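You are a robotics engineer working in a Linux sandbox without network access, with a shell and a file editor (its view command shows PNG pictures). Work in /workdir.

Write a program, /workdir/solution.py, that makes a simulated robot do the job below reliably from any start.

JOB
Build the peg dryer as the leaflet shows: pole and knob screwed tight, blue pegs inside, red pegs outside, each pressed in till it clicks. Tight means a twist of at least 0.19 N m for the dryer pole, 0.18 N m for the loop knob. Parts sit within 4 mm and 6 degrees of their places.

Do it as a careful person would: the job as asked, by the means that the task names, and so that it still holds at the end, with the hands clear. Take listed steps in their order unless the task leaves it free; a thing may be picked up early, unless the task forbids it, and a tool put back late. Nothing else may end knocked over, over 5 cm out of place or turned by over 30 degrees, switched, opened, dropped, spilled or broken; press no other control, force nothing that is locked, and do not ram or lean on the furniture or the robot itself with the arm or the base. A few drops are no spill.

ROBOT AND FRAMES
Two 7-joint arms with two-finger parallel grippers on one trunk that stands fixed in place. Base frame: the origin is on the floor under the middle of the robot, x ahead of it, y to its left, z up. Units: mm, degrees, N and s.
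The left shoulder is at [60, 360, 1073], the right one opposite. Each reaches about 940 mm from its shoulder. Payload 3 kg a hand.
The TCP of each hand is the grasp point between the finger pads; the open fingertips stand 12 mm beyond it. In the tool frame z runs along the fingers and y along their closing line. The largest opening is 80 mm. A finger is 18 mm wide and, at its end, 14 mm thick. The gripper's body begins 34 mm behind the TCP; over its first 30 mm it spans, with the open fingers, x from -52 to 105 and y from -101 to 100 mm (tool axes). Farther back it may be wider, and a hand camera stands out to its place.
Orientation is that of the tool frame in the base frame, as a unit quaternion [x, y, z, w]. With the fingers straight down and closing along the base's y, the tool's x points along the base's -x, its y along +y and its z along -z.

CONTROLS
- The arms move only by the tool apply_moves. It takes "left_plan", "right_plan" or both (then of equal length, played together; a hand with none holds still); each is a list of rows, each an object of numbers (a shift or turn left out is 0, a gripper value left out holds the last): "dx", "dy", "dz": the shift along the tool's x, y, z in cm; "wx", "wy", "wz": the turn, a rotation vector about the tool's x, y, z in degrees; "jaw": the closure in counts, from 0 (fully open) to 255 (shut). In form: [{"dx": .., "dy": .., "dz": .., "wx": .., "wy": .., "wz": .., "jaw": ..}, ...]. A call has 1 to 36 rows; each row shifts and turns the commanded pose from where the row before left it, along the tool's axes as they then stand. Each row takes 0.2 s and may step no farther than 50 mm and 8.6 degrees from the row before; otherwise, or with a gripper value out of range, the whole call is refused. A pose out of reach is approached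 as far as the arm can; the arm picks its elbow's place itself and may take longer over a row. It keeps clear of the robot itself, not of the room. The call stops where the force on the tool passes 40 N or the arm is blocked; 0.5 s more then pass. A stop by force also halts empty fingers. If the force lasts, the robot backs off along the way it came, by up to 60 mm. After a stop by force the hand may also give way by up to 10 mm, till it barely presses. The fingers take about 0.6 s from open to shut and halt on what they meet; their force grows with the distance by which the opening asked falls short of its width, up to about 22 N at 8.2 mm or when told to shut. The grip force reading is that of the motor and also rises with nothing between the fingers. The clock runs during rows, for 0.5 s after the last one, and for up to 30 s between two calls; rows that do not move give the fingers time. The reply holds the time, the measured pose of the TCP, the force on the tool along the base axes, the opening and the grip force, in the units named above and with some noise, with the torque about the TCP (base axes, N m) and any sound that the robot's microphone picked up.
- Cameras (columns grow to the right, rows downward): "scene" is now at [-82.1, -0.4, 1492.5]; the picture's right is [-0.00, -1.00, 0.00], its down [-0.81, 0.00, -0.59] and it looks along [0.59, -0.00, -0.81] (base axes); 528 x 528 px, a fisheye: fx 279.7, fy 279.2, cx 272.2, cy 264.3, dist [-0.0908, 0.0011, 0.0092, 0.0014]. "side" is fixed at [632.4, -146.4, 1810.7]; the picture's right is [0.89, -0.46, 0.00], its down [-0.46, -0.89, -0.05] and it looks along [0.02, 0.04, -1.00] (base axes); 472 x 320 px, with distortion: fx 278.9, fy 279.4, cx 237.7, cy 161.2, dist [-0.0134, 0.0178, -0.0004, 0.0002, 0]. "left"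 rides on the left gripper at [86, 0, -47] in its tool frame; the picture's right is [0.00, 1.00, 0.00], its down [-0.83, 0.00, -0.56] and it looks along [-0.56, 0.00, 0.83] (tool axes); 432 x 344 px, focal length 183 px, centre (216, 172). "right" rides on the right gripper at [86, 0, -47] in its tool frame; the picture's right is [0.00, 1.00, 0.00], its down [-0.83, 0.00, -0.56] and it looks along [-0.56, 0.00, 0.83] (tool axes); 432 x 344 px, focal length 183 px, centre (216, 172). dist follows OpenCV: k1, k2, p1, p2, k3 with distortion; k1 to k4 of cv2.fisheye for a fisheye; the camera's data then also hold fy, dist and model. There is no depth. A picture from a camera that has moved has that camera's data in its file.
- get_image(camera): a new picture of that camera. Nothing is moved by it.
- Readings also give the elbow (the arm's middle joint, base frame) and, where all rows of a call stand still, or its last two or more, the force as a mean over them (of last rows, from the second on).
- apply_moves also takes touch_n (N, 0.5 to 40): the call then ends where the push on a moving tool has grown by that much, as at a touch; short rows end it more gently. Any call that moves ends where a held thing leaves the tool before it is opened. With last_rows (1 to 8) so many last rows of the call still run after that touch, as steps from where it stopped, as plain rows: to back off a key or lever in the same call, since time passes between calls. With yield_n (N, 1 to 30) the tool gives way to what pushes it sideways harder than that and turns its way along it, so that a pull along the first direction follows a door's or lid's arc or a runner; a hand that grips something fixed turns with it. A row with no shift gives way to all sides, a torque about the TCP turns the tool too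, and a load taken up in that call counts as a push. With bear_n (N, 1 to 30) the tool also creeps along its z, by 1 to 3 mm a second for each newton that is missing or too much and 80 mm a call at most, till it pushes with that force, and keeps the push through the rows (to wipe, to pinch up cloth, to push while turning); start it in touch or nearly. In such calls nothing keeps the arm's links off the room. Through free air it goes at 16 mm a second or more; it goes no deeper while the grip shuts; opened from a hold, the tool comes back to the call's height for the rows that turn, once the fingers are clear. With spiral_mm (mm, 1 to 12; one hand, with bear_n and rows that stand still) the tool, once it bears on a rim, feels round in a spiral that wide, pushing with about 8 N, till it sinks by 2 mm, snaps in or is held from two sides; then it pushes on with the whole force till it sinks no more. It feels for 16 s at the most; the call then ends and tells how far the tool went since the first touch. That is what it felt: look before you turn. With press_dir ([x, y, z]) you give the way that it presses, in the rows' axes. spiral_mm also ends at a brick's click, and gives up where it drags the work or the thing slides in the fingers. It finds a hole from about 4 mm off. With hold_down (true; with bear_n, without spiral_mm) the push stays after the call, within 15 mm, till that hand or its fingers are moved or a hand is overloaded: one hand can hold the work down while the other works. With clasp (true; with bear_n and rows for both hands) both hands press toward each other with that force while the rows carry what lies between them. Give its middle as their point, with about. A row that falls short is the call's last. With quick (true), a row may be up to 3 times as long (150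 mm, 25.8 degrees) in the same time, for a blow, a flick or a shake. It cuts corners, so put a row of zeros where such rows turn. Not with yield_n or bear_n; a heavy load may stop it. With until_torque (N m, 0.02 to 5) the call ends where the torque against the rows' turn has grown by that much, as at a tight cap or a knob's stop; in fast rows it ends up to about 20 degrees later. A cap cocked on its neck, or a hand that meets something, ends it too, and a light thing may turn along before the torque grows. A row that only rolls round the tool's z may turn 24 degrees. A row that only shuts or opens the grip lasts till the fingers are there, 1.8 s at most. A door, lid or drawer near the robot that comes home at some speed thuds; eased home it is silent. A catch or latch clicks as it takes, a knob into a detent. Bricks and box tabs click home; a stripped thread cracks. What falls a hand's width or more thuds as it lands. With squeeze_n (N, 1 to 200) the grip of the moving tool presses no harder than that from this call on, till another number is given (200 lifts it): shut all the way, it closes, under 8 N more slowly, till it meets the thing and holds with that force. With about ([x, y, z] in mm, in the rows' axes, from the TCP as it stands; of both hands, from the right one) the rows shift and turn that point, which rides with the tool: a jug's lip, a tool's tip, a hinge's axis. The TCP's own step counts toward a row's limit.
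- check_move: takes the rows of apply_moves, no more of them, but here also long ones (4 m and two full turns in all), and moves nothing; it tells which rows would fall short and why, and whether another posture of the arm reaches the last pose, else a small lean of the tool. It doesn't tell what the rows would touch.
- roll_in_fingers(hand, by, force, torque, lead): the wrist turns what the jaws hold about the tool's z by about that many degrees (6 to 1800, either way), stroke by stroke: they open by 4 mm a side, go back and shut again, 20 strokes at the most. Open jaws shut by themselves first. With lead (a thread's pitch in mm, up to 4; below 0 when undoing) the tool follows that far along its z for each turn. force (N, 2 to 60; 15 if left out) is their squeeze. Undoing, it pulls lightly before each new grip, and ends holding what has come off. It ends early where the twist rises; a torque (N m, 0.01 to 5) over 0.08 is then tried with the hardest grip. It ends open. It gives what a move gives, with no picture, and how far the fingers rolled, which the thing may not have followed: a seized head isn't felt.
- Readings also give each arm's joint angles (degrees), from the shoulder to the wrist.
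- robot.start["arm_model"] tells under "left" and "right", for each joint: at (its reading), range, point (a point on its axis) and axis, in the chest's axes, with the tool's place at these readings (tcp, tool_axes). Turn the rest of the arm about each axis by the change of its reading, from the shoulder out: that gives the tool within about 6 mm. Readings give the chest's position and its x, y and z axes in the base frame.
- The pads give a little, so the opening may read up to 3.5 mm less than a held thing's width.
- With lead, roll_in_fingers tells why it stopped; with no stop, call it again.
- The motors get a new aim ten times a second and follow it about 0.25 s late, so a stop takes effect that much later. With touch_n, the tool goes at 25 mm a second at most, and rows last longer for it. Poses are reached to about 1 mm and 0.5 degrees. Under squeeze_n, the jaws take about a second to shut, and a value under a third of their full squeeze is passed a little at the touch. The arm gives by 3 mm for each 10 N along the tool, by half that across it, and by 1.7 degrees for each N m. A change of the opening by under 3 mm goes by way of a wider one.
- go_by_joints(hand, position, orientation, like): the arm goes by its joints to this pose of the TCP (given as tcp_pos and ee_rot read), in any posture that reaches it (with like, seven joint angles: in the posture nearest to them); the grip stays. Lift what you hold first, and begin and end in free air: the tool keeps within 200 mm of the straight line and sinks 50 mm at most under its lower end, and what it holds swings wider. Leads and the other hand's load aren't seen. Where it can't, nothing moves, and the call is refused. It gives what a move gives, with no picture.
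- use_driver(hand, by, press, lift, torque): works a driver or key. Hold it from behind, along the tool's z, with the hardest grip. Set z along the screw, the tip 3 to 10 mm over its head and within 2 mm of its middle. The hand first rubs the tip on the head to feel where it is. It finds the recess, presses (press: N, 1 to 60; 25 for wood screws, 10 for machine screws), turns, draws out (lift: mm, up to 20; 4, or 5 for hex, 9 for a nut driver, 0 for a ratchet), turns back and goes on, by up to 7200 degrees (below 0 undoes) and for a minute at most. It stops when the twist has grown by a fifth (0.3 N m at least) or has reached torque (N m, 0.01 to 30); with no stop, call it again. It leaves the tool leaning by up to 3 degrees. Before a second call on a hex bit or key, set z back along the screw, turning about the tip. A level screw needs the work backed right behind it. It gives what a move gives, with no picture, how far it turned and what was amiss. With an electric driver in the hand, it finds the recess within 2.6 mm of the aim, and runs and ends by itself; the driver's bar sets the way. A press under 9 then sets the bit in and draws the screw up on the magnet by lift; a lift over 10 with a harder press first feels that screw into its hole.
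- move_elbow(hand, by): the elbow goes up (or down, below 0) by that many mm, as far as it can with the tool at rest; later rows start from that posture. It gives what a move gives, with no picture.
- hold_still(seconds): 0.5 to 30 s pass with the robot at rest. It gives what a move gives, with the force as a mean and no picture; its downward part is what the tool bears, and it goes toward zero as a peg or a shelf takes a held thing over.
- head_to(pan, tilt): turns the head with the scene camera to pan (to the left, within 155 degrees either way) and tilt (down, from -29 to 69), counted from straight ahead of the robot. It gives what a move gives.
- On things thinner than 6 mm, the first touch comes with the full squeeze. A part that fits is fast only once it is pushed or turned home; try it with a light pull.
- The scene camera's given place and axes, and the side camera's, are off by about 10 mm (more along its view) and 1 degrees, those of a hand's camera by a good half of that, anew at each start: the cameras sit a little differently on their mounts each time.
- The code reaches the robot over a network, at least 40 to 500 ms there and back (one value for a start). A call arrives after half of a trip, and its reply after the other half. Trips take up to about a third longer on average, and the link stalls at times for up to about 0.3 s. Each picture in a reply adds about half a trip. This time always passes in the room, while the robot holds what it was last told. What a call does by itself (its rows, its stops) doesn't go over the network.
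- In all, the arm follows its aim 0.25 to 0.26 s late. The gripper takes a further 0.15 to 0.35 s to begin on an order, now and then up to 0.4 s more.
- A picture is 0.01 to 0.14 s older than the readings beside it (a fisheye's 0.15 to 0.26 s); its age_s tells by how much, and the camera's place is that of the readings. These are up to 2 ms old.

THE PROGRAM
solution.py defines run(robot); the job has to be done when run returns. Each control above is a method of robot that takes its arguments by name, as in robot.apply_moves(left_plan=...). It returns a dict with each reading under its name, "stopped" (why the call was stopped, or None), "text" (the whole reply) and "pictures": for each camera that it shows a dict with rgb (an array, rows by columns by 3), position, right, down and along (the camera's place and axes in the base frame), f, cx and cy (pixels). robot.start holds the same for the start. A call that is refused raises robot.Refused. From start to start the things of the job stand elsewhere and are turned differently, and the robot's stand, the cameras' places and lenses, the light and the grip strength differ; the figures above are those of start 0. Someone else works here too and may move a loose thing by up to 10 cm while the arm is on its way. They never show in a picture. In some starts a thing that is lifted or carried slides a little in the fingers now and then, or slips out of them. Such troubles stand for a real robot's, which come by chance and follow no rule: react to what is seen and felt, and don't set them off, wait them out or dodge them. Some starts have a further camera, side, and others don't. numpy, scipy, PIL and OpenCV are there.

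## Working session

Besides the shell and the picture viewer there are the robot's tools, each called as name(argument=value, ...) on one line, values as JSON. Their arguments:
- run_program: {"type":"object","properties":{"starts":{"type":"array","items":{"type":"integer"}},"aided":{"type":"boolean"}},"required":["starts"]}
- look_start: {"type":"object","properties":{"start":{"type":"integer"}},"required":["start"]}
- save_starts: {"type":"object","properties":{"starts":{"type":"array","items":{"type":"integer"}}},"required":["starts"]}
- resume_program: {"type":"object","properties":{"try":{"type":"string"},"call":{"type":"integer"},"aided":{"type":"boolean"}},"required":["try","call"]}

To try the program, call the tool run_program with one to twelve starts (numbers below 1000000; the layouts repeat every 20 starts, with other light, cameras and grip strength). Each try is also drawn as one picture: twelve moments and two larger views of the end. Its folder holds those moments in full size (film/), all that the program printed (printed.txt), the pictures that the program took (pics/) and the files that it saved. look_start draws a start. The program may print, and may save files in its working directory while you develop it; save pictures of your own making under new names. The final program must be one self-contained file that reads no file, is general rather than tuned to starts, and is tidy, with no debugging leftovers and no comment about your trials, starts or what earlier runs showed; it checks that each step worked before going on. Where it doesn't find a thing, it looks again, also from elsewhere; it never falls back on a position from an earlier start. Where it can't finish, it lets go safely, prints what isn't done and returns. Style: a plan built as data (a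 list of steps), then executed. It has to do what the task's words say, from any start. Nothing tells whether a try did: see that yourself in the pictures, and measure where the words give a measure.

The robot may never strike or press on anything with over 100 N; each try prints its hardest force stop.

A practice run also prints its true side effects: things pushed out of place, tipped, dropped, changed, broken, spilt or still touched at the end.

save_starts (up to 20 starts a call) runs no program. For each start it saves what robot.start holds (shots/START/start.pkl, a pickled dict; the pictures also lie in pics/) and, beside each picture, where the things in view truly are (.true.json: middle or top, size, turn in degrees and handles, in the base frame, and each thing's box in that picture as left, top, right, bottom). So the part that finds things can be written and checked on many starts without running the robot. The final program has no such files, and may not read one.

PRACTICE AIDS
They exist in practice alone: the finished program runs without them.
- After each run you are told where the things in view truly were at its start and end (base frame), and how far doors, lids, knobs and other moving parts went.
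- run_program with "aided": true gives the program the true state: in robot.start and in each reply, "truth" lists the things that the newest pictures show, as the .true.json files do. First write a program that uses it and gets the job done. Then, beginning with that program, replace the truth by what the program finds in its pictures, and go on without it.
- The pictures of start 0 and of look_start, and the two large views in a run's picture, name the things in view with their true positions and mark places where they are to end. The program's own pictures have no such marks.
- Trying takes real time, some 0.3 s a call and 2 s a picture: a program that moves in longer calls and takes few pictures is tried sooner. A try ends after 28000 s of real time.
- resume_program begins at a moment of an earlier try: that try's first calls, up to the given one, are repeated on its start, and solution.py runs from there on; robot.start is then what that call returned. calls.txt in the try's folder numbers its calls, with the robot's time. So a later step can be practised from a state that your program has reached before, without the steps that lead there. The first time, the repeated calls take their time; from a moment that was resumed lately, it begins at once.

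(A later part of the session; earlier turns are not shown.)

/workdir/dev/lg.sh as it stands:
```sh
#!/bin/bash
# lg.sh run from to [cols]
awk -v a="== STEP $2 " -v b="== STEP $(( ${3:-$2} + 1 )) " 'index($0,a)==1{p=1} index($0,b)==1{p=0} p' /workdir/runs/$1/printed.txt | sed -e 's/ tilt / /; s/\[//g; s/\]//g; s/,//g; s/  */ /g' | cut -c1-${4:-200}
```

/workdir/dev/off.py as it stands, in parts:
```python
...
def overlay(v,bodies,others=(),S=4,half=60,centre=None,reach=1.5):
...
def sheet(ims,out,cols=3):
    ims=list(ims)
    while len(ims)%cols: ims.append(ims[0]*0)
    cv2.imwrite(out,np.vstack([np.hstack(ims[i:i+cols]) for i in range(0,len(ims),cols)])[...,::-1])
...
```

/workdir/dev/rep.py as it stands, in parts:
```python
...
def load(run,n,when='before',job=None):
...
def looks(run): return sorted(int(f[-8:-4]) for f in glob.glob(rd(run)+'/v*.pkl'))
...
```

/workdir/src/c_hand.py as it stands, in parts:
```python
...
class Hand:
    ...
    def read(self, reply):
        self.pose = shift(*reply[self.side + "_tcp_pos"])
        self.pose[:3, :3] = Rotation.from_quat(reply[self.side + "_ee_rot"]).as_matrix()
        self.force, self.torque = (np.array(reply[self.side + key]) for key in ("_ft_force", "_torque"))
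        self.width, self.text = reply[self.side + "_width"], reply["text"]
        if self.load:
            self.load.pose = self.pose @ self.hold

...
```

View /workdir/runs/019_start2/film.png

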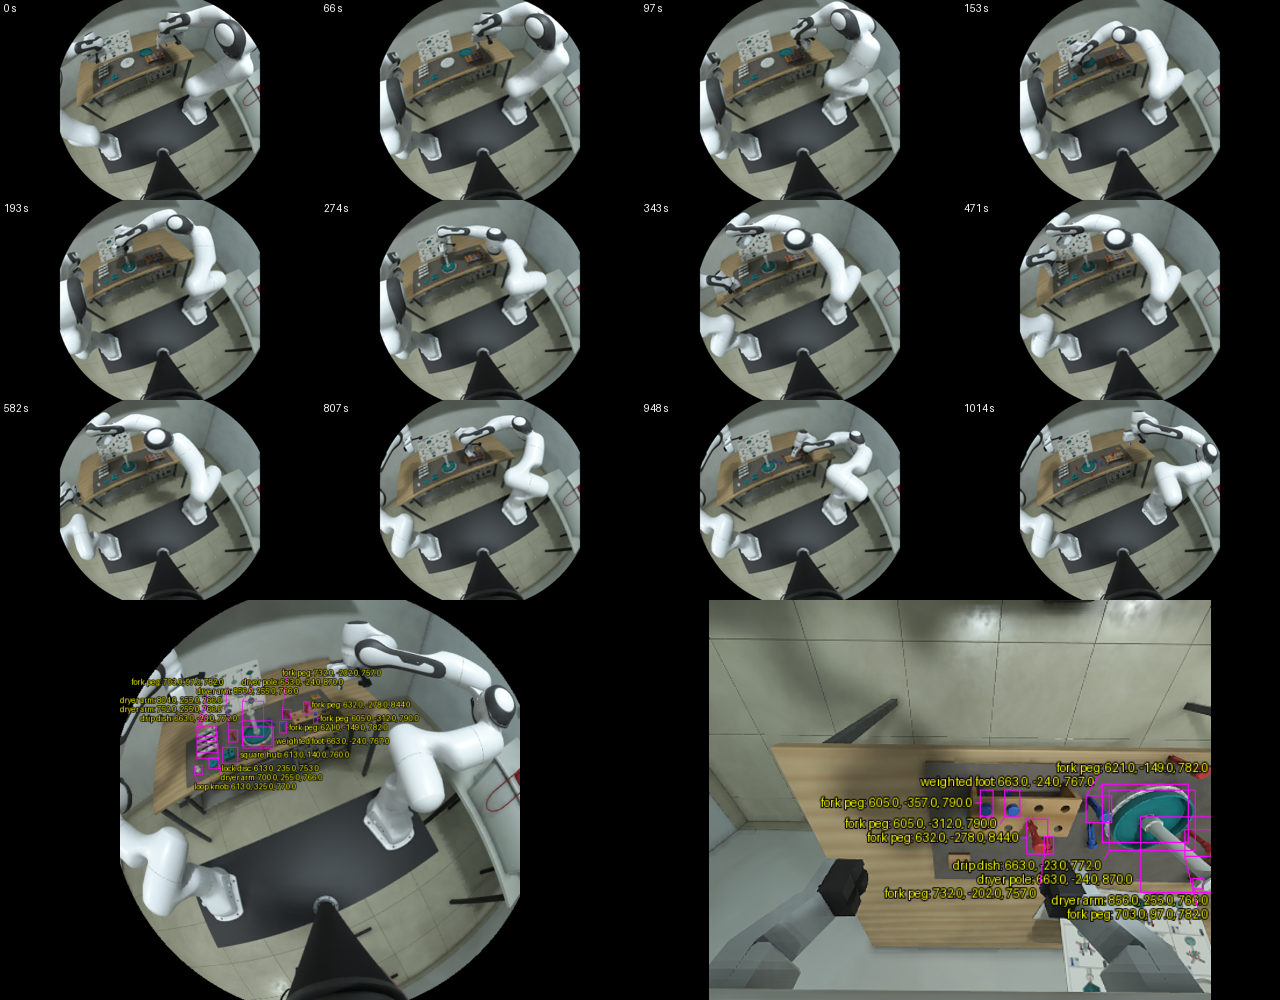

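```bash
cd /workdir && head -30 runs/019_start2/printed.txt | cut -c1-200; python3 dev/rep.py 019_start2 492 494 496 498 500 502 bare=True S=1.5 cols=3
```

```text
== STEP 16 drops (call 400, t 0, cpu 1)
  #401 t787 R10 [348.5, -115.0, 1065.5] yaw 65 tilt 26.5 F [1.1, 0.2, 0.7] T [0.01, 0.03, -0.01] w 33.5 q7 -2.3 sw -27 
  #402 look right
    search blue peg 0.1s ['0.76@648,-266']
trouble the blue peg is no longer where it was
  #403 t790 R5 [332.7, -208.6, 1057.4] yaw 65 tilt 26.6 F [-0.3, 0.3, 0.0] T [-0.03, -0.02, 0.0] w 33.5 q7 -1.1 sw -38 
  #404 look right
    locate blue peg moved 1.40 score 0.96 {'blue': 0.94} [ 649.2  -267.23  756.51    0.  ] (est-true [ 0.2 44.8 -0.5] tilt 0)
  #405 t798 R30 [325.1, -322.9, 990.2] yaw 65 tilt 26.6 F [0.0, -0.4, 0.1] T [0.0, 0.01, 0.01] w 33.5 q7 -7.4 sw -46 
  #406 look right
    locate blue peg moved 0.23 score 0.90 {'blue': 0.91} [ 649.01 -267.1   756.5     0.  ] (est-true [ 0.  44.9 -0.5] tilt 0)
  #407 t807 R36 [587.4, -268.3, 890.6] yaw 65 tilt 26.8 F [-0.6, 0.6, -0.5] T [-0.01, 0.01, -0.02] w 33.5 q7 -15.9 sw -48 
  #408 t810 R11 [660.2, -253.4, 861.7] yaw 66 tilt 26.7 F [-0.4, 0.5, 0.4] T [0.06, 0.01, 0.0] w 33.5 q7 -20.2 sw -51 
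  #409 t813 R12 [730.5, -214.4, 827.4] yaw 66 tilt 26.7 F [0.8, -0.1, -0.2] T [-0.01, -0.01, 0.0] w 33.5 q7 -27.1 sw -52 
  #410 t816 R12 [763.3, -181.2, 810.6] yaw 66 tilt 26.7 F [0.6, 0.4, 0.5] T [0.04, 0.02, 0.04] w 33.5 q7 -39.7 sw -33 >> right hand out of reach, approached as far as the arm can: row 8 (row 8: the ar
trouble a pose was out of reach
  #411 t819 R7 [649.5, -266.5, 883.3] yaw 45 tilt 0.3 F [-0.2, 0.9, -0.2] T [-0.01, -0.02, 0.01] w 33.5 q7 -2.0 sw -47 
  #412 look right
    locate blue peg moved 0.57 score 0.97 {'blue': 0.94} [ 649.43 -267.49  756.5     0.  ] (est-true [ 0.4 44.5 -0.5] tilt 0)
  #413 t823 R15 [650.4, -268.8, 823.3] yaw 45 tilt 0.3 F [0.5, -0.2, 0.4] T [0.05, 0.01, -0.01] w 33.5 q7 -0.2 sw -47 
  #414 look right
    locate blue peg moved 0.28 score 0.96 {'blue': 0.72} [ 649.21 -267.65  756.41   -0.  ] (est-true [ 0.2 44.4 -0.6] tilt 0)
  #415 t825 R2 [648.7, -267.8, 823.3] yaw 45 tilt 0.3 F [-0.3, 0.5, 0.0] T [-0.03, 0.01, -0.02] w 33.5 q7 0.1 sw -47 
  #416 t827 R2 [648.9, -267.9, 823.3] yaw 45 tilt 0.3 F [-0.1, -0.4, -0.5] T [-0.02, 0.0, 0.01] w 33.5 q7 0.1 sw -47 
  #417 t828 R2 [648.9, -267.9, 823.3] yaw 45 tilt 0.3 F [-0.5, 0.6, 0.6] T [0.01, 0.0, -0.03] w 33.5 q7 0.1 sw -47 
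  #418 t829 R1 [648.8, -267.9, 823.2] yaw 45 tilt 0.3 F [0.0, 0.3, -0.3] T [-0.03, 0.0, 0.0] w 18.7 q7 0.1 sw -47 
  #419 t833 R11 [649.1, -266.3, 898.4] yaw 45 tilt 0.3 F [0.1, 0.2, 0.9] T [0.01, 0.01, 0.0] w 18.7 q7 -3.2 sw -45 
  #420 look right
    load scan 0.83 [-2.  1.  0.] {'blue': 0.85}  hold-anchor [-0.19  0.24  0.03 -0.13  0.65 -0.01] (est-true [  0.3 -44.   74.7] tilt 0) 0.4s
DROP blue peg on arm 3 row 6 of 14 [ 675.73 -100.19 1049.71]
```

View /tmp/o.png

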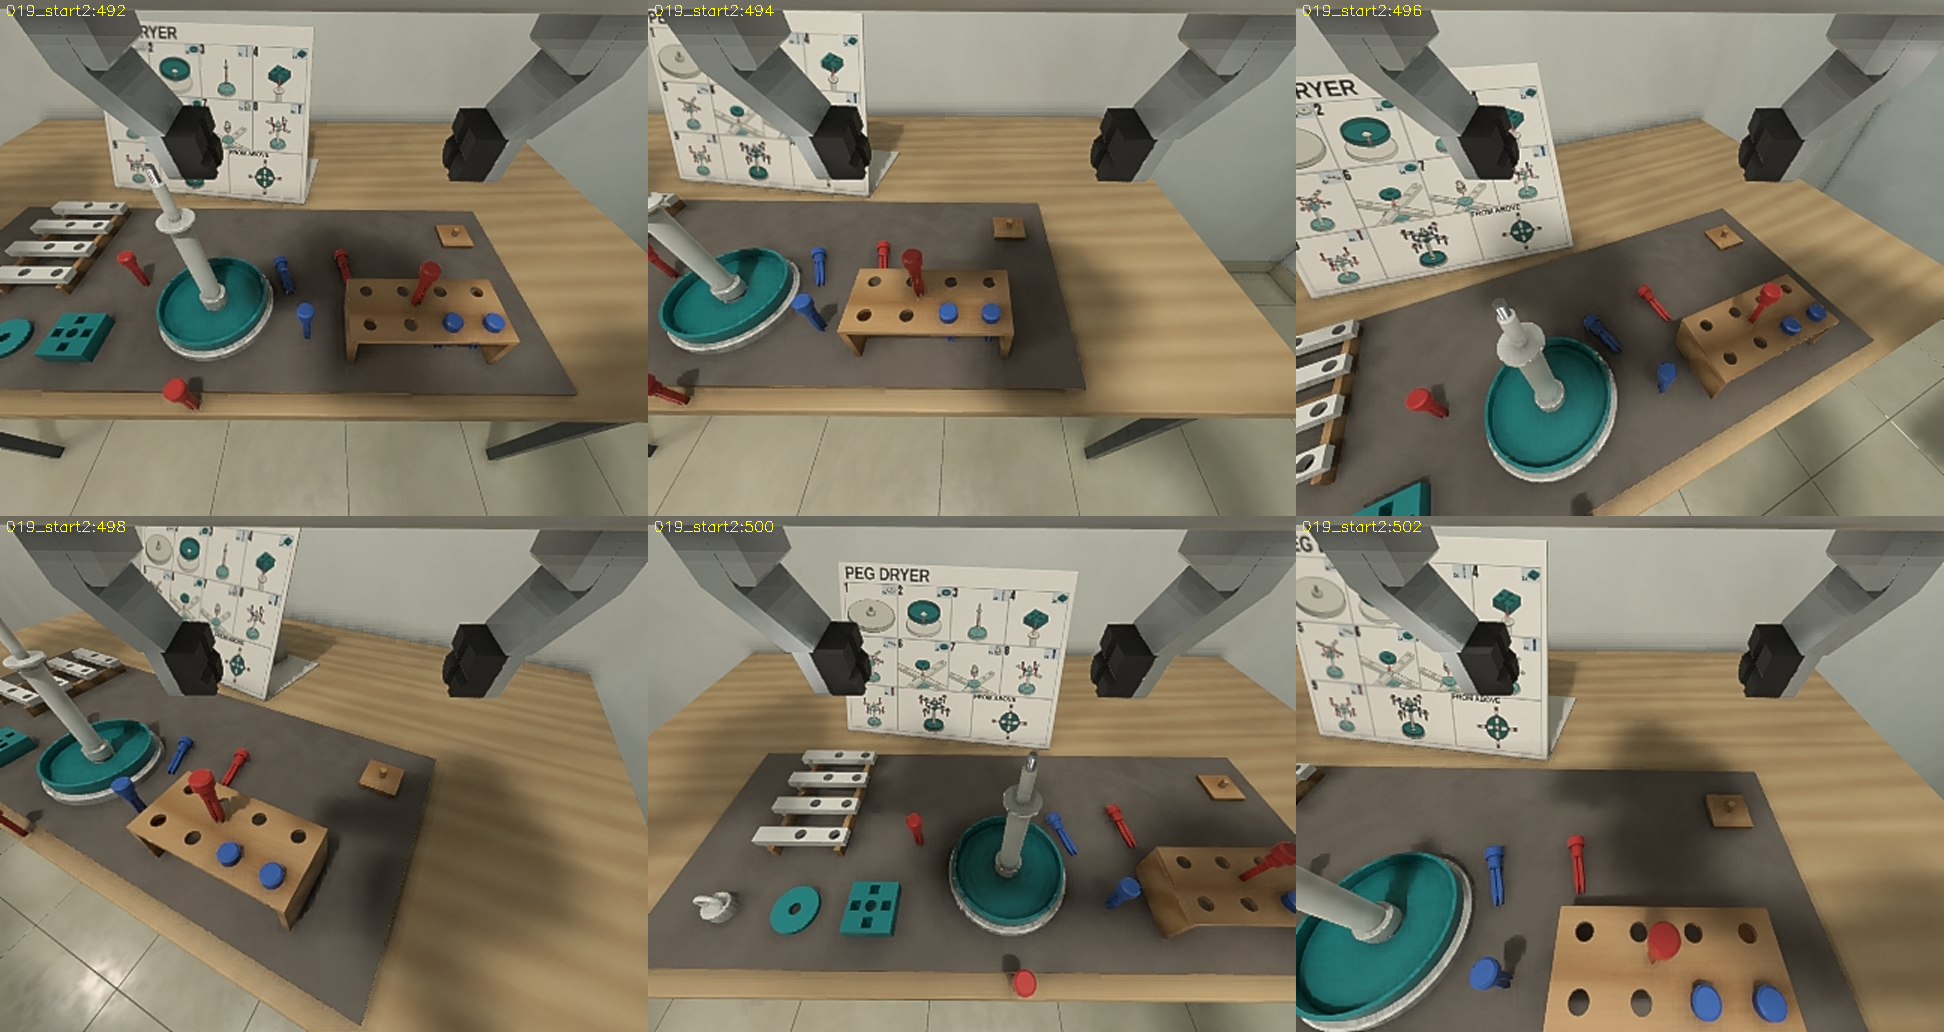

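```bash
cd /workdir && dev/lg.sh 018_start2 11 11 150 | grep -v dryer | head -32; dev/lg.sh 018_start4 3 3 150 | grep -v dryer; grep -h -B8 "SLID" runs/018_start4/printed.txt | grep -B8 "'arm'.*SLID" | cut -c1-150
```

```text
== STEP 11 put arm 4 in (call 235 t 487 cpu 60)
 #236 t495 L26 842.0 258.8 836.3 yaw -91 15.7 F 0.6 0.0 0.1 T -0.01 0.0 0.0 w 44.0 q7 -109.2 
 #237 look left
 locate arm moved 0.47 score 0.99 {'arm': 0.89} 856.71 309.26 751.07 -90.18 (est-true 0.5 -0.7 -0.4 0)
 #238 t500 L16 856.2 258.5 776.4 yaw -91 15.7 F 0.2 0.0 1.0 T 0.03 0.01 -0.01 w 44.0 q7 -107.1 
 #239 look left
 locate arm moved 0.15 score 0.85 {'arm': 0.97} 856.64 309.12 751.07 -90.28 (est-true 0.4 -0.9 -0.4 0)
 #240 t502 L1 856.2 258.6 776.3 yaw -91 15.7 F 0.0 -0.3 0.6 T -0.02 0.0 0.03 w 23.1 q7 -107.1 
 #241 t505 L6 857.2 258.5 786.0 yaw -91 15.7 F 0.3 -0.7 -1.7 T 0.0 0.01 0.06 w 23.1 q7 -107.0 
 #242 look left
 load scan 0.69 0. 0. 0. {'arm': 0.87} hold-anchor 0.12 0.95 -0.01 -0.5 0.21 -0.36 (est-true 0.4 -0.2 -0.4 0) 0.4s
 #243 t507 L4 785.5 260.7 784.3 yaw -91 15.3 F -0.2 -0.1 -0.3 T -0.01 0.0 -0.01 w 23.1 q7 -117.1 
 #244 t510 L6 TOUCH 786.6 259.9 776.4 yaw -91 15.4 F 0.1 0.3 0.2 T 0.02 -0.06 0.01 w 23.1 q7 -117.0 
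 #245 t511 L1 786.6 259.9 776.4 yaw -91 15.4 F 0.3 -1.2 0.8 T -0.02 -0.06 -0.01 w 44.0 q7 -117.0 
 #246 t514 L7 770.0 259.8 834.2 yaw -91 15.4 F 0.6 0.7 -0.4 T 0.01 0.01 -0.01 w 44.0 q7 -117.3 
 #247 t515 L4 786.9 293.6 842.0 yaw -90 0.3 F 0.2 -0.6 -0.1 T 0.0 -0.03 0.0 w 38.2 q7 -109.2 
 #248 look left
 locate arm moved 1.63 score 0.96 {'arm': 1.0} 787.38 310.64 751.08 -90.57 (est-true -0.2 -0.4 -0.4 0)
 #249 t520 L16 787.9 292.7 781.4 yaw -91 0.3 F 0.0 1.4 -0.6 T -0.03 -0.03 0.0 w 38.2 q7 -110.1 
 #250 look left
 locate arm moved 0.21 score 0.92 {'arm': 0.96} 787.55 310.72 750.98 -90.56 (est-true 0. -0.3 -0.5 0)
 #251 t523 L1 788.0 292.7 781.4 yaw -91 0.3 F 1.3 -0.1 -0.2 T 0.02 -0.01 0.02 w 21.1 q7 -110.1 
 #252 t525 L8 788.6 292.1 814.4 yaw -91 0.3 F 0.3 -0.1 0.6 T -0.02 0.01 -0.03 w 21.0 q7 -109.8 
 #253 look left
 load scan 0.83 -2. 0. 0. {'arm': 0.93} hold-anchor -0.54 -0. -0.34 0.13 0.17 0.06 (est-true -0.4 -0.3 -1.1 0) 0.2s
 #254 t531 L17 650.1 -65.7 988.8 yaw -108 0.2 F -0.1 0.0 -0.8 T 0.03 0.01 -0.02 w 21.0 q7 -92.7 
 #255 look left
 load scan 0.85 -1. 0. 0. {'arm': 0.88} hold-anchor -0.26 -0.01 -0.22 0.24 -0.01 -0.01 (est-true -0.6 -0.1 -0.6 0) 0.3s
 #256 t535 L7 649.4 -65.6 969.8 yaw -108 0.2 F -0.4 -0.5 -0.2 T 0.04 0.01 0.04 w 21.0 q7 -93.3 
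 #257 look left
 load scan 0.87 -3. 1. 0. {'arm': 0.95} hold-anchor -0.4 0.02 -0.35 0.16 0.12 0.02 (est-true -0.4 -0.2 -0.6 0) 0.3s
 #258 t538 L2 650.2 -66.1 966.7 yaw -107 0.2 F 0.0 0.9 0.3 T 0.03 -0.02 0.01 w 21.0 q7 -92.8 
== STEP 3 lay the dish on the foot (call 49 t 112 cpu 38)
 #50 t115 R8 802.8 -179.0 825.3 yaw -165 0.3 F 0.4 -0.3 0.7 T -0.02 -0.01 0.0 w 25.5 q7 -166.7 
 #51 look right
 locate dish moved 0.48 score 1.00 {'dish': 0.94} 819.82 -245.17 749.21 -0. (est-true -0.2 -0.2 0.4 0)
 #52 t119 R15 802.4 -179.0 766.0 yaw -165 0.3 F -1.2 0.2 -0.9 T 0.01 0.02 -0.01 w 25.5 q7 -166.7 
 #53 look right
 locate dish moved 0.16 score 0.99 {'dish': 0.9} 819.93 -245.06 749.21 -0. (est-true -0.1 -0.1 0.4 0)
 #54 t121 R1 802.3 -179.1 765.8 yaw -165 0.3 F -0.2 1.0 -0.3 T -0.01 -0.01 0.0 w 1.8 q7 -166.7 
 #55 t123 R8 802.0 -178.3 795.0 yaw -165 0.3 F 0.1 0.8 -0.8 T 0.04 0.02 0.03 w 1.8 q7 -166.6 
 #56 look right
 load scan 0.83 4. 1. 0. {'dish': 0.71} SLID hold-anchor 0. 0. -0. -0. -0. -0. (est-true -0.1 -0.6 0.1 0) 0.3s
 #57 t126 R11 640.4 34.7 829.5 yaw -166 0.3 F 0.6 -0.5 -0.6 T 0.05 -0.01 0.03 w 1.8 q7 -139.7 
 #58 look right
 load scan 0.83 0. 0. 0. {'dish': 0.65} hold-anchor 0.01 0.16 0.17 -0. -0.09 0.02 (est-true 0.4 0.3 0.1 0) 0.4s
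 #59 t129 R7 638.8 35.1 807.7 yaw -166 0.3 F 0.0 -0.7 -0.4 T 0.06 0.03 -0.02 w 1.8 q7 -139.1 
 #60 look right
 load scan 0.80 0. 0. 0. {'dish': 0.65} hold-anchor -0.01 0.15 0.24 0.01 -0.12 0.04 (est-true -0.2 -0.4 0.3 0) 0.4s
 #61 t131 R2 637.6 35.3 805.4 yaw -166 0.3 F 0.2 0.1 -0.5 T 0.07 0.0 0.02 w 1.8 q7 -139.0 
 #62 t132 R2 638.8 35.3 805.4 yaw -166 0.3 F 0.9 0.3 -0.9 T 0.02 0.0 0.0 w 1.8 q7 -139.1 
 #63 t135 R11 TOUCH 639.2 35.2 779.9 yaw -166 0.3 F -0.7 -0.2 0.7 T 0.04 0.0 -0.01 w 1.8 q7 -138.7 
 lowered dish off 0.46 0.04 -0.22 in tool 0.46 0.07
 #64 t136 R1 639.1 35.2 779.9 yaw -166 0.3 F 0.1 0.6 -0.1 T -0.03 -0.02 -0.04 w 25.5 q7 -138.7 
 #65 t138 R6 638.5 35.5 839.9 yaw -166 0.3 F -0.4 -0.1 1.0 T -0.01 0.01 -0.01 w 25.5 q7 -139.8 
 #66 look right
 seated dish True score 0.79 0. 0. -0.5 0. 0. 0. (est-true -0.2 -0.2 0.4 0)
done: lay the dish on the foot
  #228 look left
    locate arm moved 0.87 score 1.00 {'arm': 0.94} [716.87 315.78 751.64 -89.97] (est-true [-0.1  0.8  0.1] tilt 0)
  #229 t396 L1 [715.4, 297.9, 783.0] yaw -90 tilt 0.4 F [-0.6, 0.1, 0.7] T [-0.01, -0.01, 0.02] w 21.0 q7 -52.1 
  #230 t398 L8 [715.7, 297.7, 817.9] yaw -90 tilt 0.4 F [0.0, 0.3, -0.5] T [0.05, 0.02, -0.01] w 21.0 q7 -53.0 
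  #231 look left
    load scan 0.94 [-2.  0.  0.] {'arm': 1.0}  hold-anchor [-0.86 -0.05 -0.34 -0.06  0.25 -0.78] (est-true [ 0.2 -0.3  0.1] tilt 0) 0.3s
  #232 t402 L13 [693.5, -42.2, 991.9] yaw -20 tilt 0.1 F [-0.1, 1.5, -0.5] T [0.0, 0.04, 0.05] w 20.9 q7 29.8 
  #233 look left
    load scan 0.93 [-1.  0.  3.] {'arm': 0.96} SLID hold-anchor [0. 0. 0. 0. 0. 0.] (est-true [ 0.4 -0.4 -1.1] tilt 2) 0.3s
```

```bash
cd /workdir && python3 - <<'EOF'
import sys; sys.argv=['x']
exec(open('/workdir/dev/rep.py').read())
ims=[]
print(looks('018_start2')[:70])
for run,n in (('018_start2',181),('018_start2',237),('018_start2',163),('018_start2',165)):
    if n not in looks(run): n=min(looks(run),key=lambda k:abs(k-n))
    j,v=load(run,n,'after')
    ims.append(overlay(v,[],j.bodies,S=2.2,half=None))
sheet(ims,'/tmp/o.png',2)
EOF
```

```text
[4, 6, 8, 10, 12, 14, 16, 18, 21, 23, 25, 27, 29, 31, 33, 35, 37, 39, 41, 43, 46, 48, 55, 57, 59, 62, 64, 66, 73, 75, 77, 80, 82, 84, 115, 157, 159, 161, 163, 165, 168, 170, 172, 179, 181, 183, 186, 188, 190, 197, 199, 202, 205, 207, 209, 216, 218, 221, 224, 226, 228, 235, 237, 239, 242, 248, 250, 253, 255, 257]
```

View /tmp/o.png

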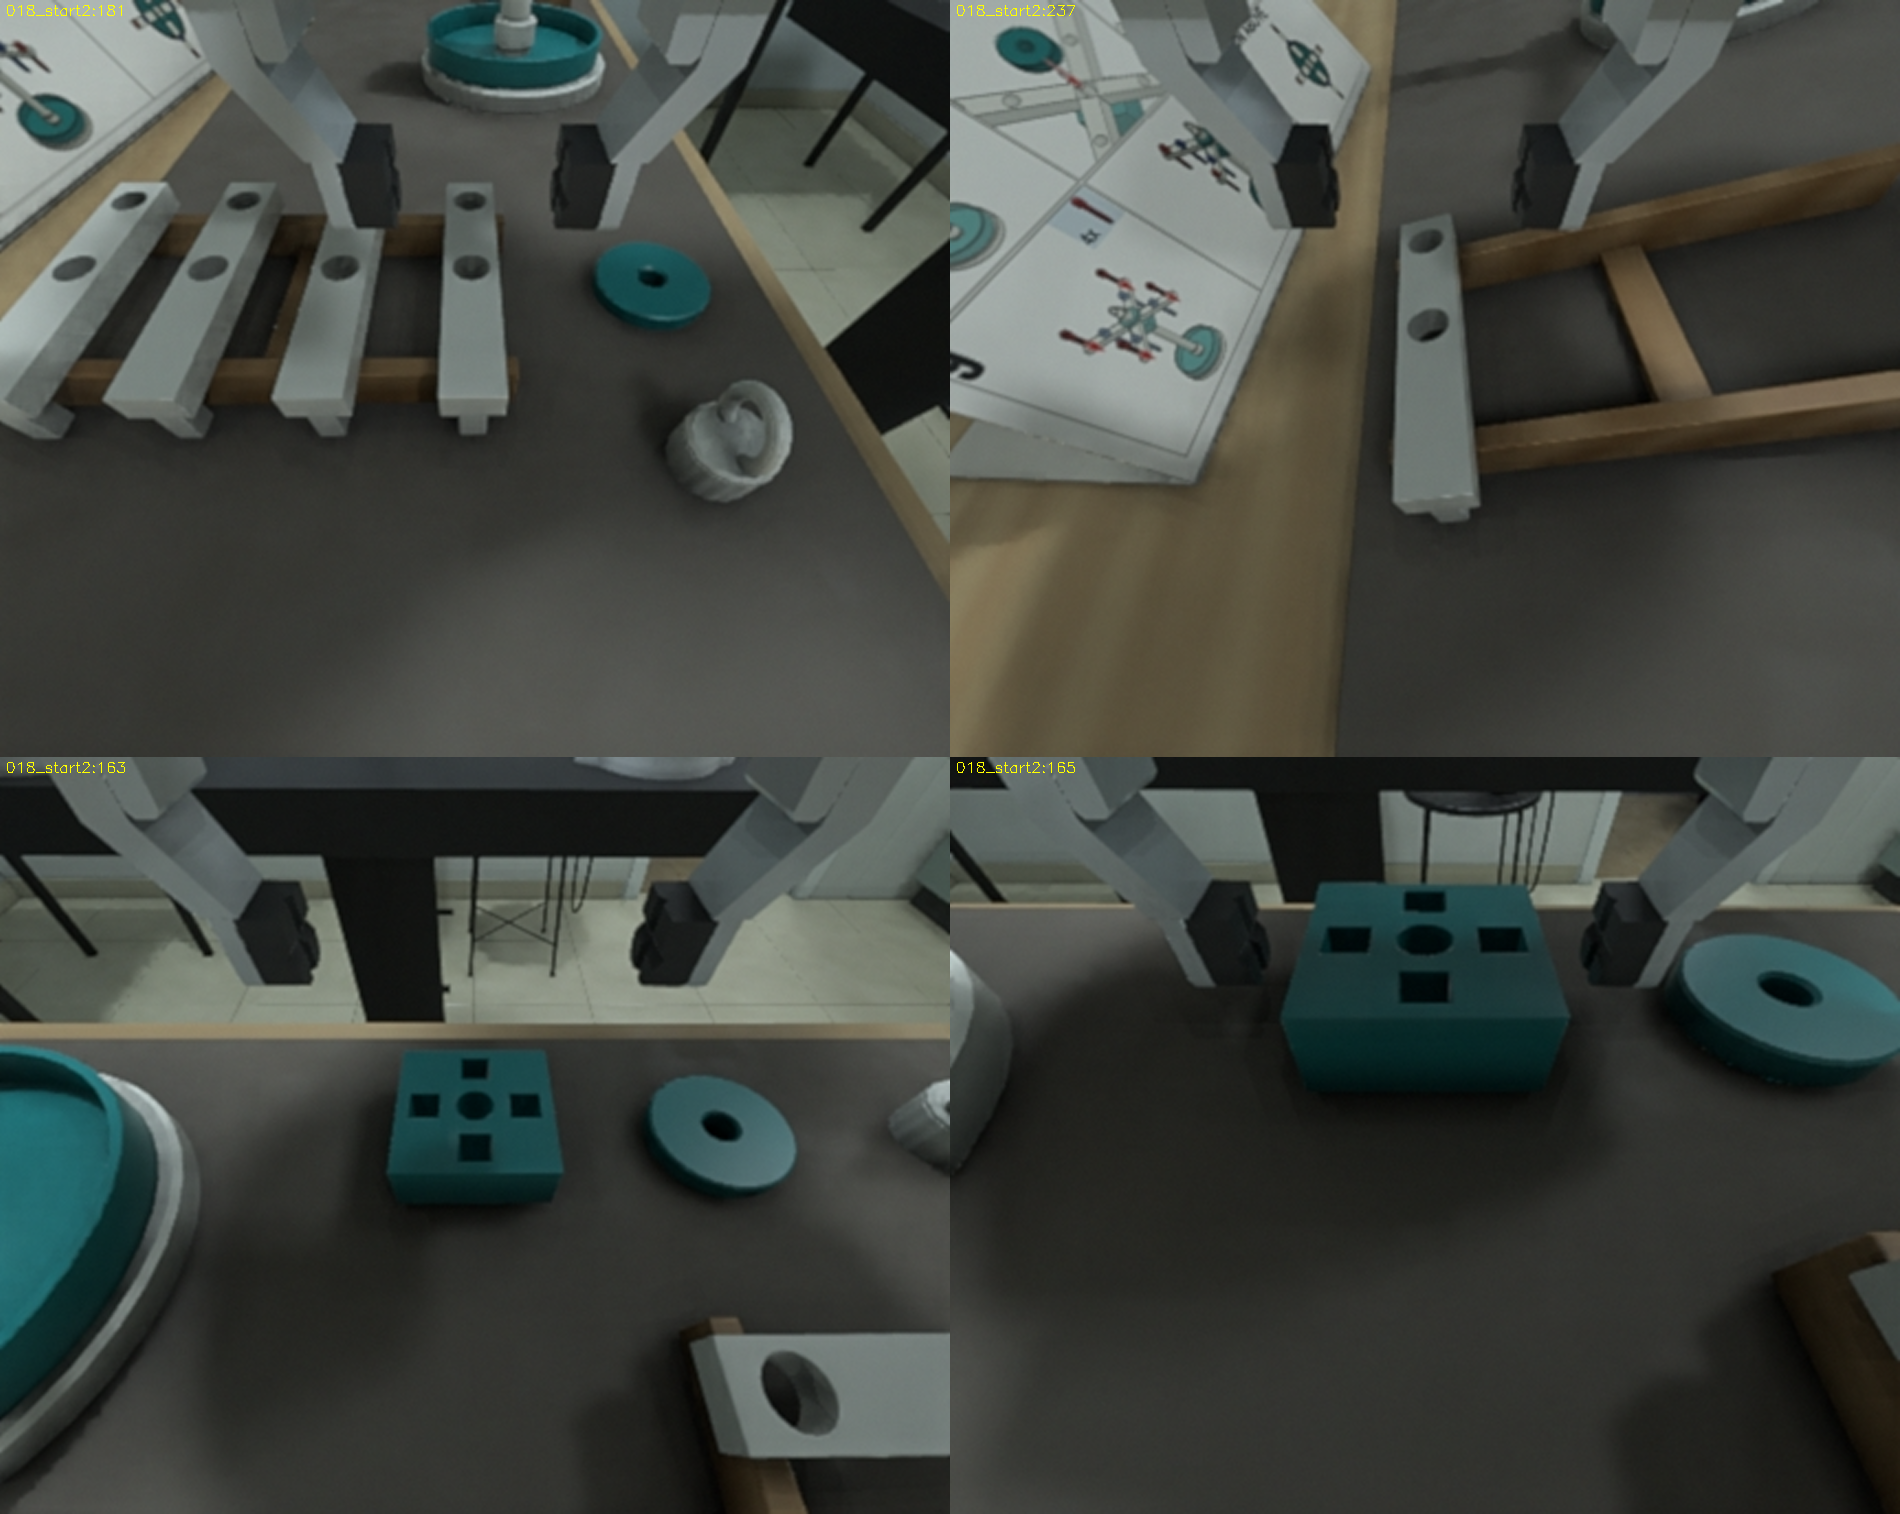

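```bash
cd /workdir; ls; ls dev src runs; wc -l src/*.py dev/*.py; cat src/a_geom.py
```

```text
dev
pics
runs
shots
solution.py
src
start0
dev:
build.py
e1.py
e10.py
e11.py
e12.py
e13.py
e2.py
e3.py
e4.py
e5.py
e6.py
e7.py
e8.py
e9.py
lg.sh
lib0.py
m1.py
m2.py
m3.py
mL6.npy
mR6.npy
meas.py
mountL.pkl
mountR.pkl
off.py
rep.py
stat.py
sub.py
t1.py
t2.py
t3.py
t4.py
t5.py
t6.py
view.py
wrap.py
x1.py
x_drop.py

runs:
002_start1
003_start0
004_start1
005_start4
006_start6
007_start6
008_start6
009_start6
010_start6
011_start6
012_start6
013_start6
014_start6
015_start4
015_start6
016_start6
017_start1
017_start6
018_start2
018_start3
018_start4
018_start5
019_start2

src:
a_geom.py
b_vision.py
c_hand.py
d_job.py
   277 src/a_geom.py
   257 src/b_vision.py
   200 src/c_hand.py
   594 src/d_job.py
    13 dev/build.py
    25 dev/e1.py
    34 dev/e10.py
    47 dev/e11.py
    22 dev/e12.py
    82 dev/e13.py
    38 dev/e2.py
    38 dev/e3.py
    41 dev/e4.py
    44 dev/e5.py
    20 dev/e6.py
    17 dev/e7.py
    26 dev/e8.py
    31 dev/e9.py
    85 dev/lib0.py
    20 dev/m1.py
    42 dev/m2.py
    29 dev/m3.py
    70 dev/meas.py
    52 dev/off.py
    30 dev/rep.py
    12 dev/stat.py
     3 dev/sub.py
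    29 dev/t1.py
    15 dev/t2.py
    16 dev/t3.py
    15 dev/t4.py
    25 dev/t5.py
     9 dev/t6.py
    15 dev/view.py
    95 dev/wrap.py
     1 dev/x1.py
    24 dev/x_drop.py
  2393 total
"""Builds the peg dryer with two arms.

Every part is a small solid model.  The hand cameras find the parts by their outlines and
measure them by their edges; each part is then gripped, measured in the fingers, carried
over its place and seated by touch.  PLAN, at the end, lists the steps.
"""
import functools
import itertools
from collections import namedtuple

import cv2
import numpy as np
from scipy.spatial.transform import Rotation

inv = np.linalg.inv
norm = np.linalg.norm


class Trouble(Exception):
    """Something did not go as planned; the step is tried again from what is known now."""


# ----------------------------------------------------------------------------------------
# Poses: 4 x 4 matrices, in mm and degrees

def shift(x=0.0, y=0.0, z=0.0):
    pose = np.eye(4)
    pose[:3, 3] = x, y, z
    return pose


def turn(x=0.0, y=0.0, z=0.0):
    pose = np.eye(4)
    pose[:3, :3] = cv2.Rodrigues(np.radians([x, y, z]))[0]
    return pose


def down(yaw, pitch=0.0):
    """Fingers down, the camera looking along yaw; pitch swings the fingertips that way."""
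    return turn(z=yaw) @ turn(y=180 - pitch)


def about(frame, motion):
    """A motion given in the frame's axes, as a motion in the base frame."""
    return frame @ motion @ inv(frame)


def moved(pose, points):
    return points @ np.swapaxes(pose[..., :3, :3], -1, -2) + pose[..., None, :3, 3]


def place_of(pose):
    return pose[:3, 3]


def rotvec(pose):
    return Rotation.from_matrix(pose[:3, :3]).as_rotvec(degrees=True)


def yaw_of(pose):
    return np.degrees(np.arctan2(pose[1, 0] - pose[0, 1], pose[0, 0] + pose[1, 1]))


def tilt_of(pose):
    return np.degrees(np.arccos(np.clip(pose[2, 2], -1, 1)))


def wrap(angle, period=360.0):
    return (angle + period / 2) % period - period / 2


def steps(reach, step):
    count = int(round(reach / step))
    return np.arange(-count, count + 1) * step


def grid(x=(0,), y=(0,), z=(0,), wx=(0,), wy=(0,), wz=(0,)):
    """All combinations of the given shifts and turns, one a row."""
    return np.stack(np.meshgrid(x, y, z, wx, wy, wz), -1).reshape(-1, 6).astype(float)


def motions(rows):
    stack = np.tile(np.eye(4), (len(rows), 1, 1))
    stack[:, :3, :3] = Rotation.from_rotvec(rows[:, 3:], degrees=True).as_matrix()
    stack[:, :3, 3] = rows[:, :3]
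    return stack


# ----------------------------------------------------------------------------------------
# Solid models.  Edge samples are rows of a point and the edge's direction there.

SPACING = 2.5
SKIN = 0.25


def line(a, b):
    a, b = np.array(a, float), np.array(b, float)
    count = max(1, int(norm(b - a) / SPACING))
    along = (np.arange(count)[:, None] + 1) / (count + 1)
    return np.hstack([a + along * (b - a), np.tile((b - a) / norm(b - a), (count, 1))])


def ring(radius, z):
    angle = np.linspace(0, 2 * np.pi, max(20, int(2 * np.pi * radius / SPACING)), endpoint=False)
    c, s = np.cos(angle), np.sin(angle)
    return np.c_[radius * c, radius * s, z + 0 * c, -s, c, 0 * c]


def slab(low, high, eye, rays):
    a, b = (low - eye) / (rays + 1e-9), (high - eye) / (rays + 1e-9)
    return np.minimum(a, b), np.maximum(a, b)


class Solid:
    """A convex solid in its own frame, with holes right through it."""

    def __init__(self, at, holes):
        self.at = np.eye(4) if at is None else at
        self.back = inv(self.at)
        self.holes = holes

    def crossing(self, eye, rays, grow):
        """Where the rays from the eye enter and leave, in ray lengths."""
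        return self.span(moved(self.back, eye[None])[0], rays @ self.at[:3, :3], grow)

    def hides(self, eye, rays, filled):
        enter, leave = self.crossing(eye, rays, -SKIN)
        leave = leave if filled else np.minimum(leave, 1)
        hidden = (enter > 0) & (enter < leave)
        for hole in () if filled else self.holes:
            first, last = hole.crossing(eye, rays, SKIN)
            hidden &= (first > enter) | (last < leave)
        return hidden

    def distance(self, points):
        outside = self.outside(moved(self.back, points))
        return norm(np.maximum(outside, 0), axis=-1) + np.minimum(outside.max(-1), 0)

    def edges(self, eye=None):
        rows = self.corners
        if eye is not None:
            rows = np.vstack([rows, *self.flanks(moved(self.back, eye[None])[0])])
        rows = np.hstack([moved(self.at, rows[:, :3]), rows[:, 3:] @ self.at[:3, :3].T])
        return np.vstack([rows] + [hole.edges() for hole in self.holes])


class Block(Solid):
    def __init__(self, x, y, z, at=None, holes=()):
        super().__init__(at, holes)
        self.low, self.high = np.array([x, y, z], float).T
        pairs = itertools.combinations(np.array(list(itertools.product(x, y, z))), 2)
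        self.corners = np.vstack([line(a, b) for a, b in pairs if np.count_nonzero(a != b) == 1])

    def span(self, eye, rays, grow):
        enter, leave = slab(self.low - grow, self.high + grow, eye, rays)
        return enter.max(1), leave.min(1)

    def outside(self, points):
        return np.maximum(self.low - points, points - self.high)

    def flanks(self, eye):
        return []


class Rod(Solid):
    """A cylinder along z, or a cone where the lower radius is given.  Rims are the ends that show as edges."""

    def __init__(self, radius, z, lower=None, at=None, holes=(), rims=(0, 1)):
        super().__init__(at, holes)
        self.z, self.radii = z, (lower or radius, radius)
        self.corners = np.vstack([np.zeros((0, 6))] + [ring(self.radii[end], z[end]) for end in rims])

    def span(self, eye, rays, grow):
        enter, leave = slab(self.z[0] - grow, self.z[1] + grow, eye[2], rays[:, 2])
        square = (rays[:, :2] ** 2).sum(1) + 1e-9
        middle = -(rays[:, :2] @ eye[:2]) / square
        half = middle ** 2 - (eye[:2] @ eye[:2] - (min(self.radii) + grow) ** 2) / square
        half = np.sign(half) * np.sqrt(np.abs(half))
        return np.maximum(enter, middle - half), np.minimum(leave, middle + half)

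    def outside(self, points):
        x, y, z = np.moveaxis(points, -1, 0)
        return np.stack([np.hypot(x, y) - max(self.radii), np.maximum(self.z[0] - z, z - self.z[1])], -1)

    def flanks(self, eye):
        """The two lines along which the sight grazes the mantle."""
        slope = (self.radii[1] - self.radii[0]) / (self.z[1] - self.z[0])
        cosine = (self.radii[0] + slope * (eye[2] - self.z[0])) / (norm(eye[:2]) + 1e-9)
        if abs(cosine) >= 1:
            return []
        angles = np.arctan2(eye[1], eye[0]) + np.arccos(cosine) * np.array([-1, 1])
        return [line(*[(r * np.cos(a), r * np.sin(a), h) for r, h in zip(self.radii, self.z)]) for a in angles]


def box(x, y, z, **more):
    """A block centred on the z axis."""
    return Block((-x / 2, x / 2), (-y / 2, y / 2), z, **more)


def tube(radius, bore, z):
    return Rod(radius, z, holes=[Rod(bore, z)])


class Shape:
    """Solids, the colour that shows them, and the turn after which they look the same (0: any)."""

    def __init__(self, solids, colour=None, period=0):
        self.solids, self.colour, self.period = solids, colour, period
        self.points = np.vstack([solid.edges(eye)[:, :3] for solid in solids for eye in np.eye(3)[:2] * 1e3])
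        self.points = self.points[np.unique(np.round(self.points / 3), axis=0, return_index=True)[1]]
        self.core = np.vstack([(rim[::3] + rim.mean(0)) / 2 for rim in (s.edges(np.full(3, 1e3))[:, :3] for s in solids)])
        self.middle = (self.points.min(0) + self.points.max(0)) / 2
        self.radius = norm(self.points - self.middle, axis=1).max()
        self.height = self.points[:, 2].max()


class Body:
    def __init__(self, kind, pose, shape=None):
        self.kind, self.pose, self.shape = kind, pose, shape or SHAPES[kind]

    @property
    def middle(self):
        return moved(self.pose, self.shape.middle[None])[0]

    @property
    def points(self):
        return moved(self.pose, self.shape.points)

    def copy(self, pose=None):
        return Body(self.kind, self.pose if pose is None else pose, self.shape)

    def hides(self, eye, points, filled=False):
        """Which points lie behind the body, or with filled, anywhere within its outline."""
        local = moved(inv(self.pose), np.vstack([eye, points]))
        eye, rays = local[0], local[1:] - local[0]
        hidden = np.zeros(len(rays), bool)
        near = norm(np.cross(self.shape.middle - eye, rays), axis=1) < self.shape.radius * norm(rays, axis=1)
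        if near.any():
            hidden[near] = np.any([solid.hides(eye, rays[near], filled) for solid in self.shape.solids], 0)
        return hidden

    def distance(self, points):
        local = moved(inv(self.pose), points)
        return np.min([solid.distance(local) for solid in self.shape.solids], 0)


PEG = [Rod(6, (0, 7), lower=3.2, rims=[0]), Rod(6, (7, 42), rims=[]), Rod(6.9, (41.7, 54)), Rod(10, (54, 64.3)),
       Rod(8.5, (64.3, 66), lower=10, rims=[1])]
SOCKETS = [box(10.8, 10.8, (0, 22), at=turn(z=a) @ shift(18)) for a in (0, 90, 180, 270)]
LOOP = [Rod(3, (-4, 4), at=shift(z=27) @ turn(y=a) @ shift(12.2), rims=[]) for a in range(-216, 37, 36)]
SHAPES = {
    "foot": Shape([Rod(76, (0.8, 12.4)), Rod(13.8, (14, 20.5)), Rod(4.8, (21.8, 35.4))], "white"),
    "dish": Shape([tube(69.9, 66.4, (0.5, 17.8)), tube(66.4, 14.8, (1.5, 3))], "teal"),
    "pole": Shape([Rod(15.9, (0.8, 14.6)), Rod(11, (16, 134)), Rod(18, (137, 139.8)), Rod(5.9, (140, 180.5)),
                   Rod(3.7, (181.5, 196.5))], "white"),
    "hub": Shape([box(56, 56, (0, 22), holes=SOCKETS + [Rod(6.5, (0, 22))])], "teal", 90),
    "arm": Shape([Block((-6, 116), (-11, 11), (17, 29), holes=[Rod(7.4, (17, 29), at=shift(x)) for x in (55, 101)]),
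                  box(10, 10, (0, 17))], "white", 360),
    "disc": Shape([tube(26.8, 6.5, (0.6, 8.5))], "teal"),
    "knob": Shape([Rod(15.1, (0.8, 17.8))] + LOOP, "white", 180),
    "blue peg": Shape(PEG, "blue"),
    "red peg": Shape(PEG, "red"),
}


@functools.lru_cache(None)
def gripper_shape(width):
    """The hand in the tool frame, with the fingers that far apart."""
    solids = [box(52, 202, (-64, -34)), box(64, 206, (-104, -64)), Block((-52, -26), (-18, 18), (-80, -40)),
              Block((32, 106), (-14, 14), (-84, -34)), Rod(48, (-270, -104))]
    for side in (turn(), turn(z=180)):
        at = side @ shift(y=width / 2)
        solids += [Block((-9.5, 9.5), (0, 14.5), (-6, 12), at), Block((-10, 10), (4, 19), (-18, -6), at),
                   Block((-11, 11), (4, 25), (-34, -18), at)]
    return Shape(solids)
```

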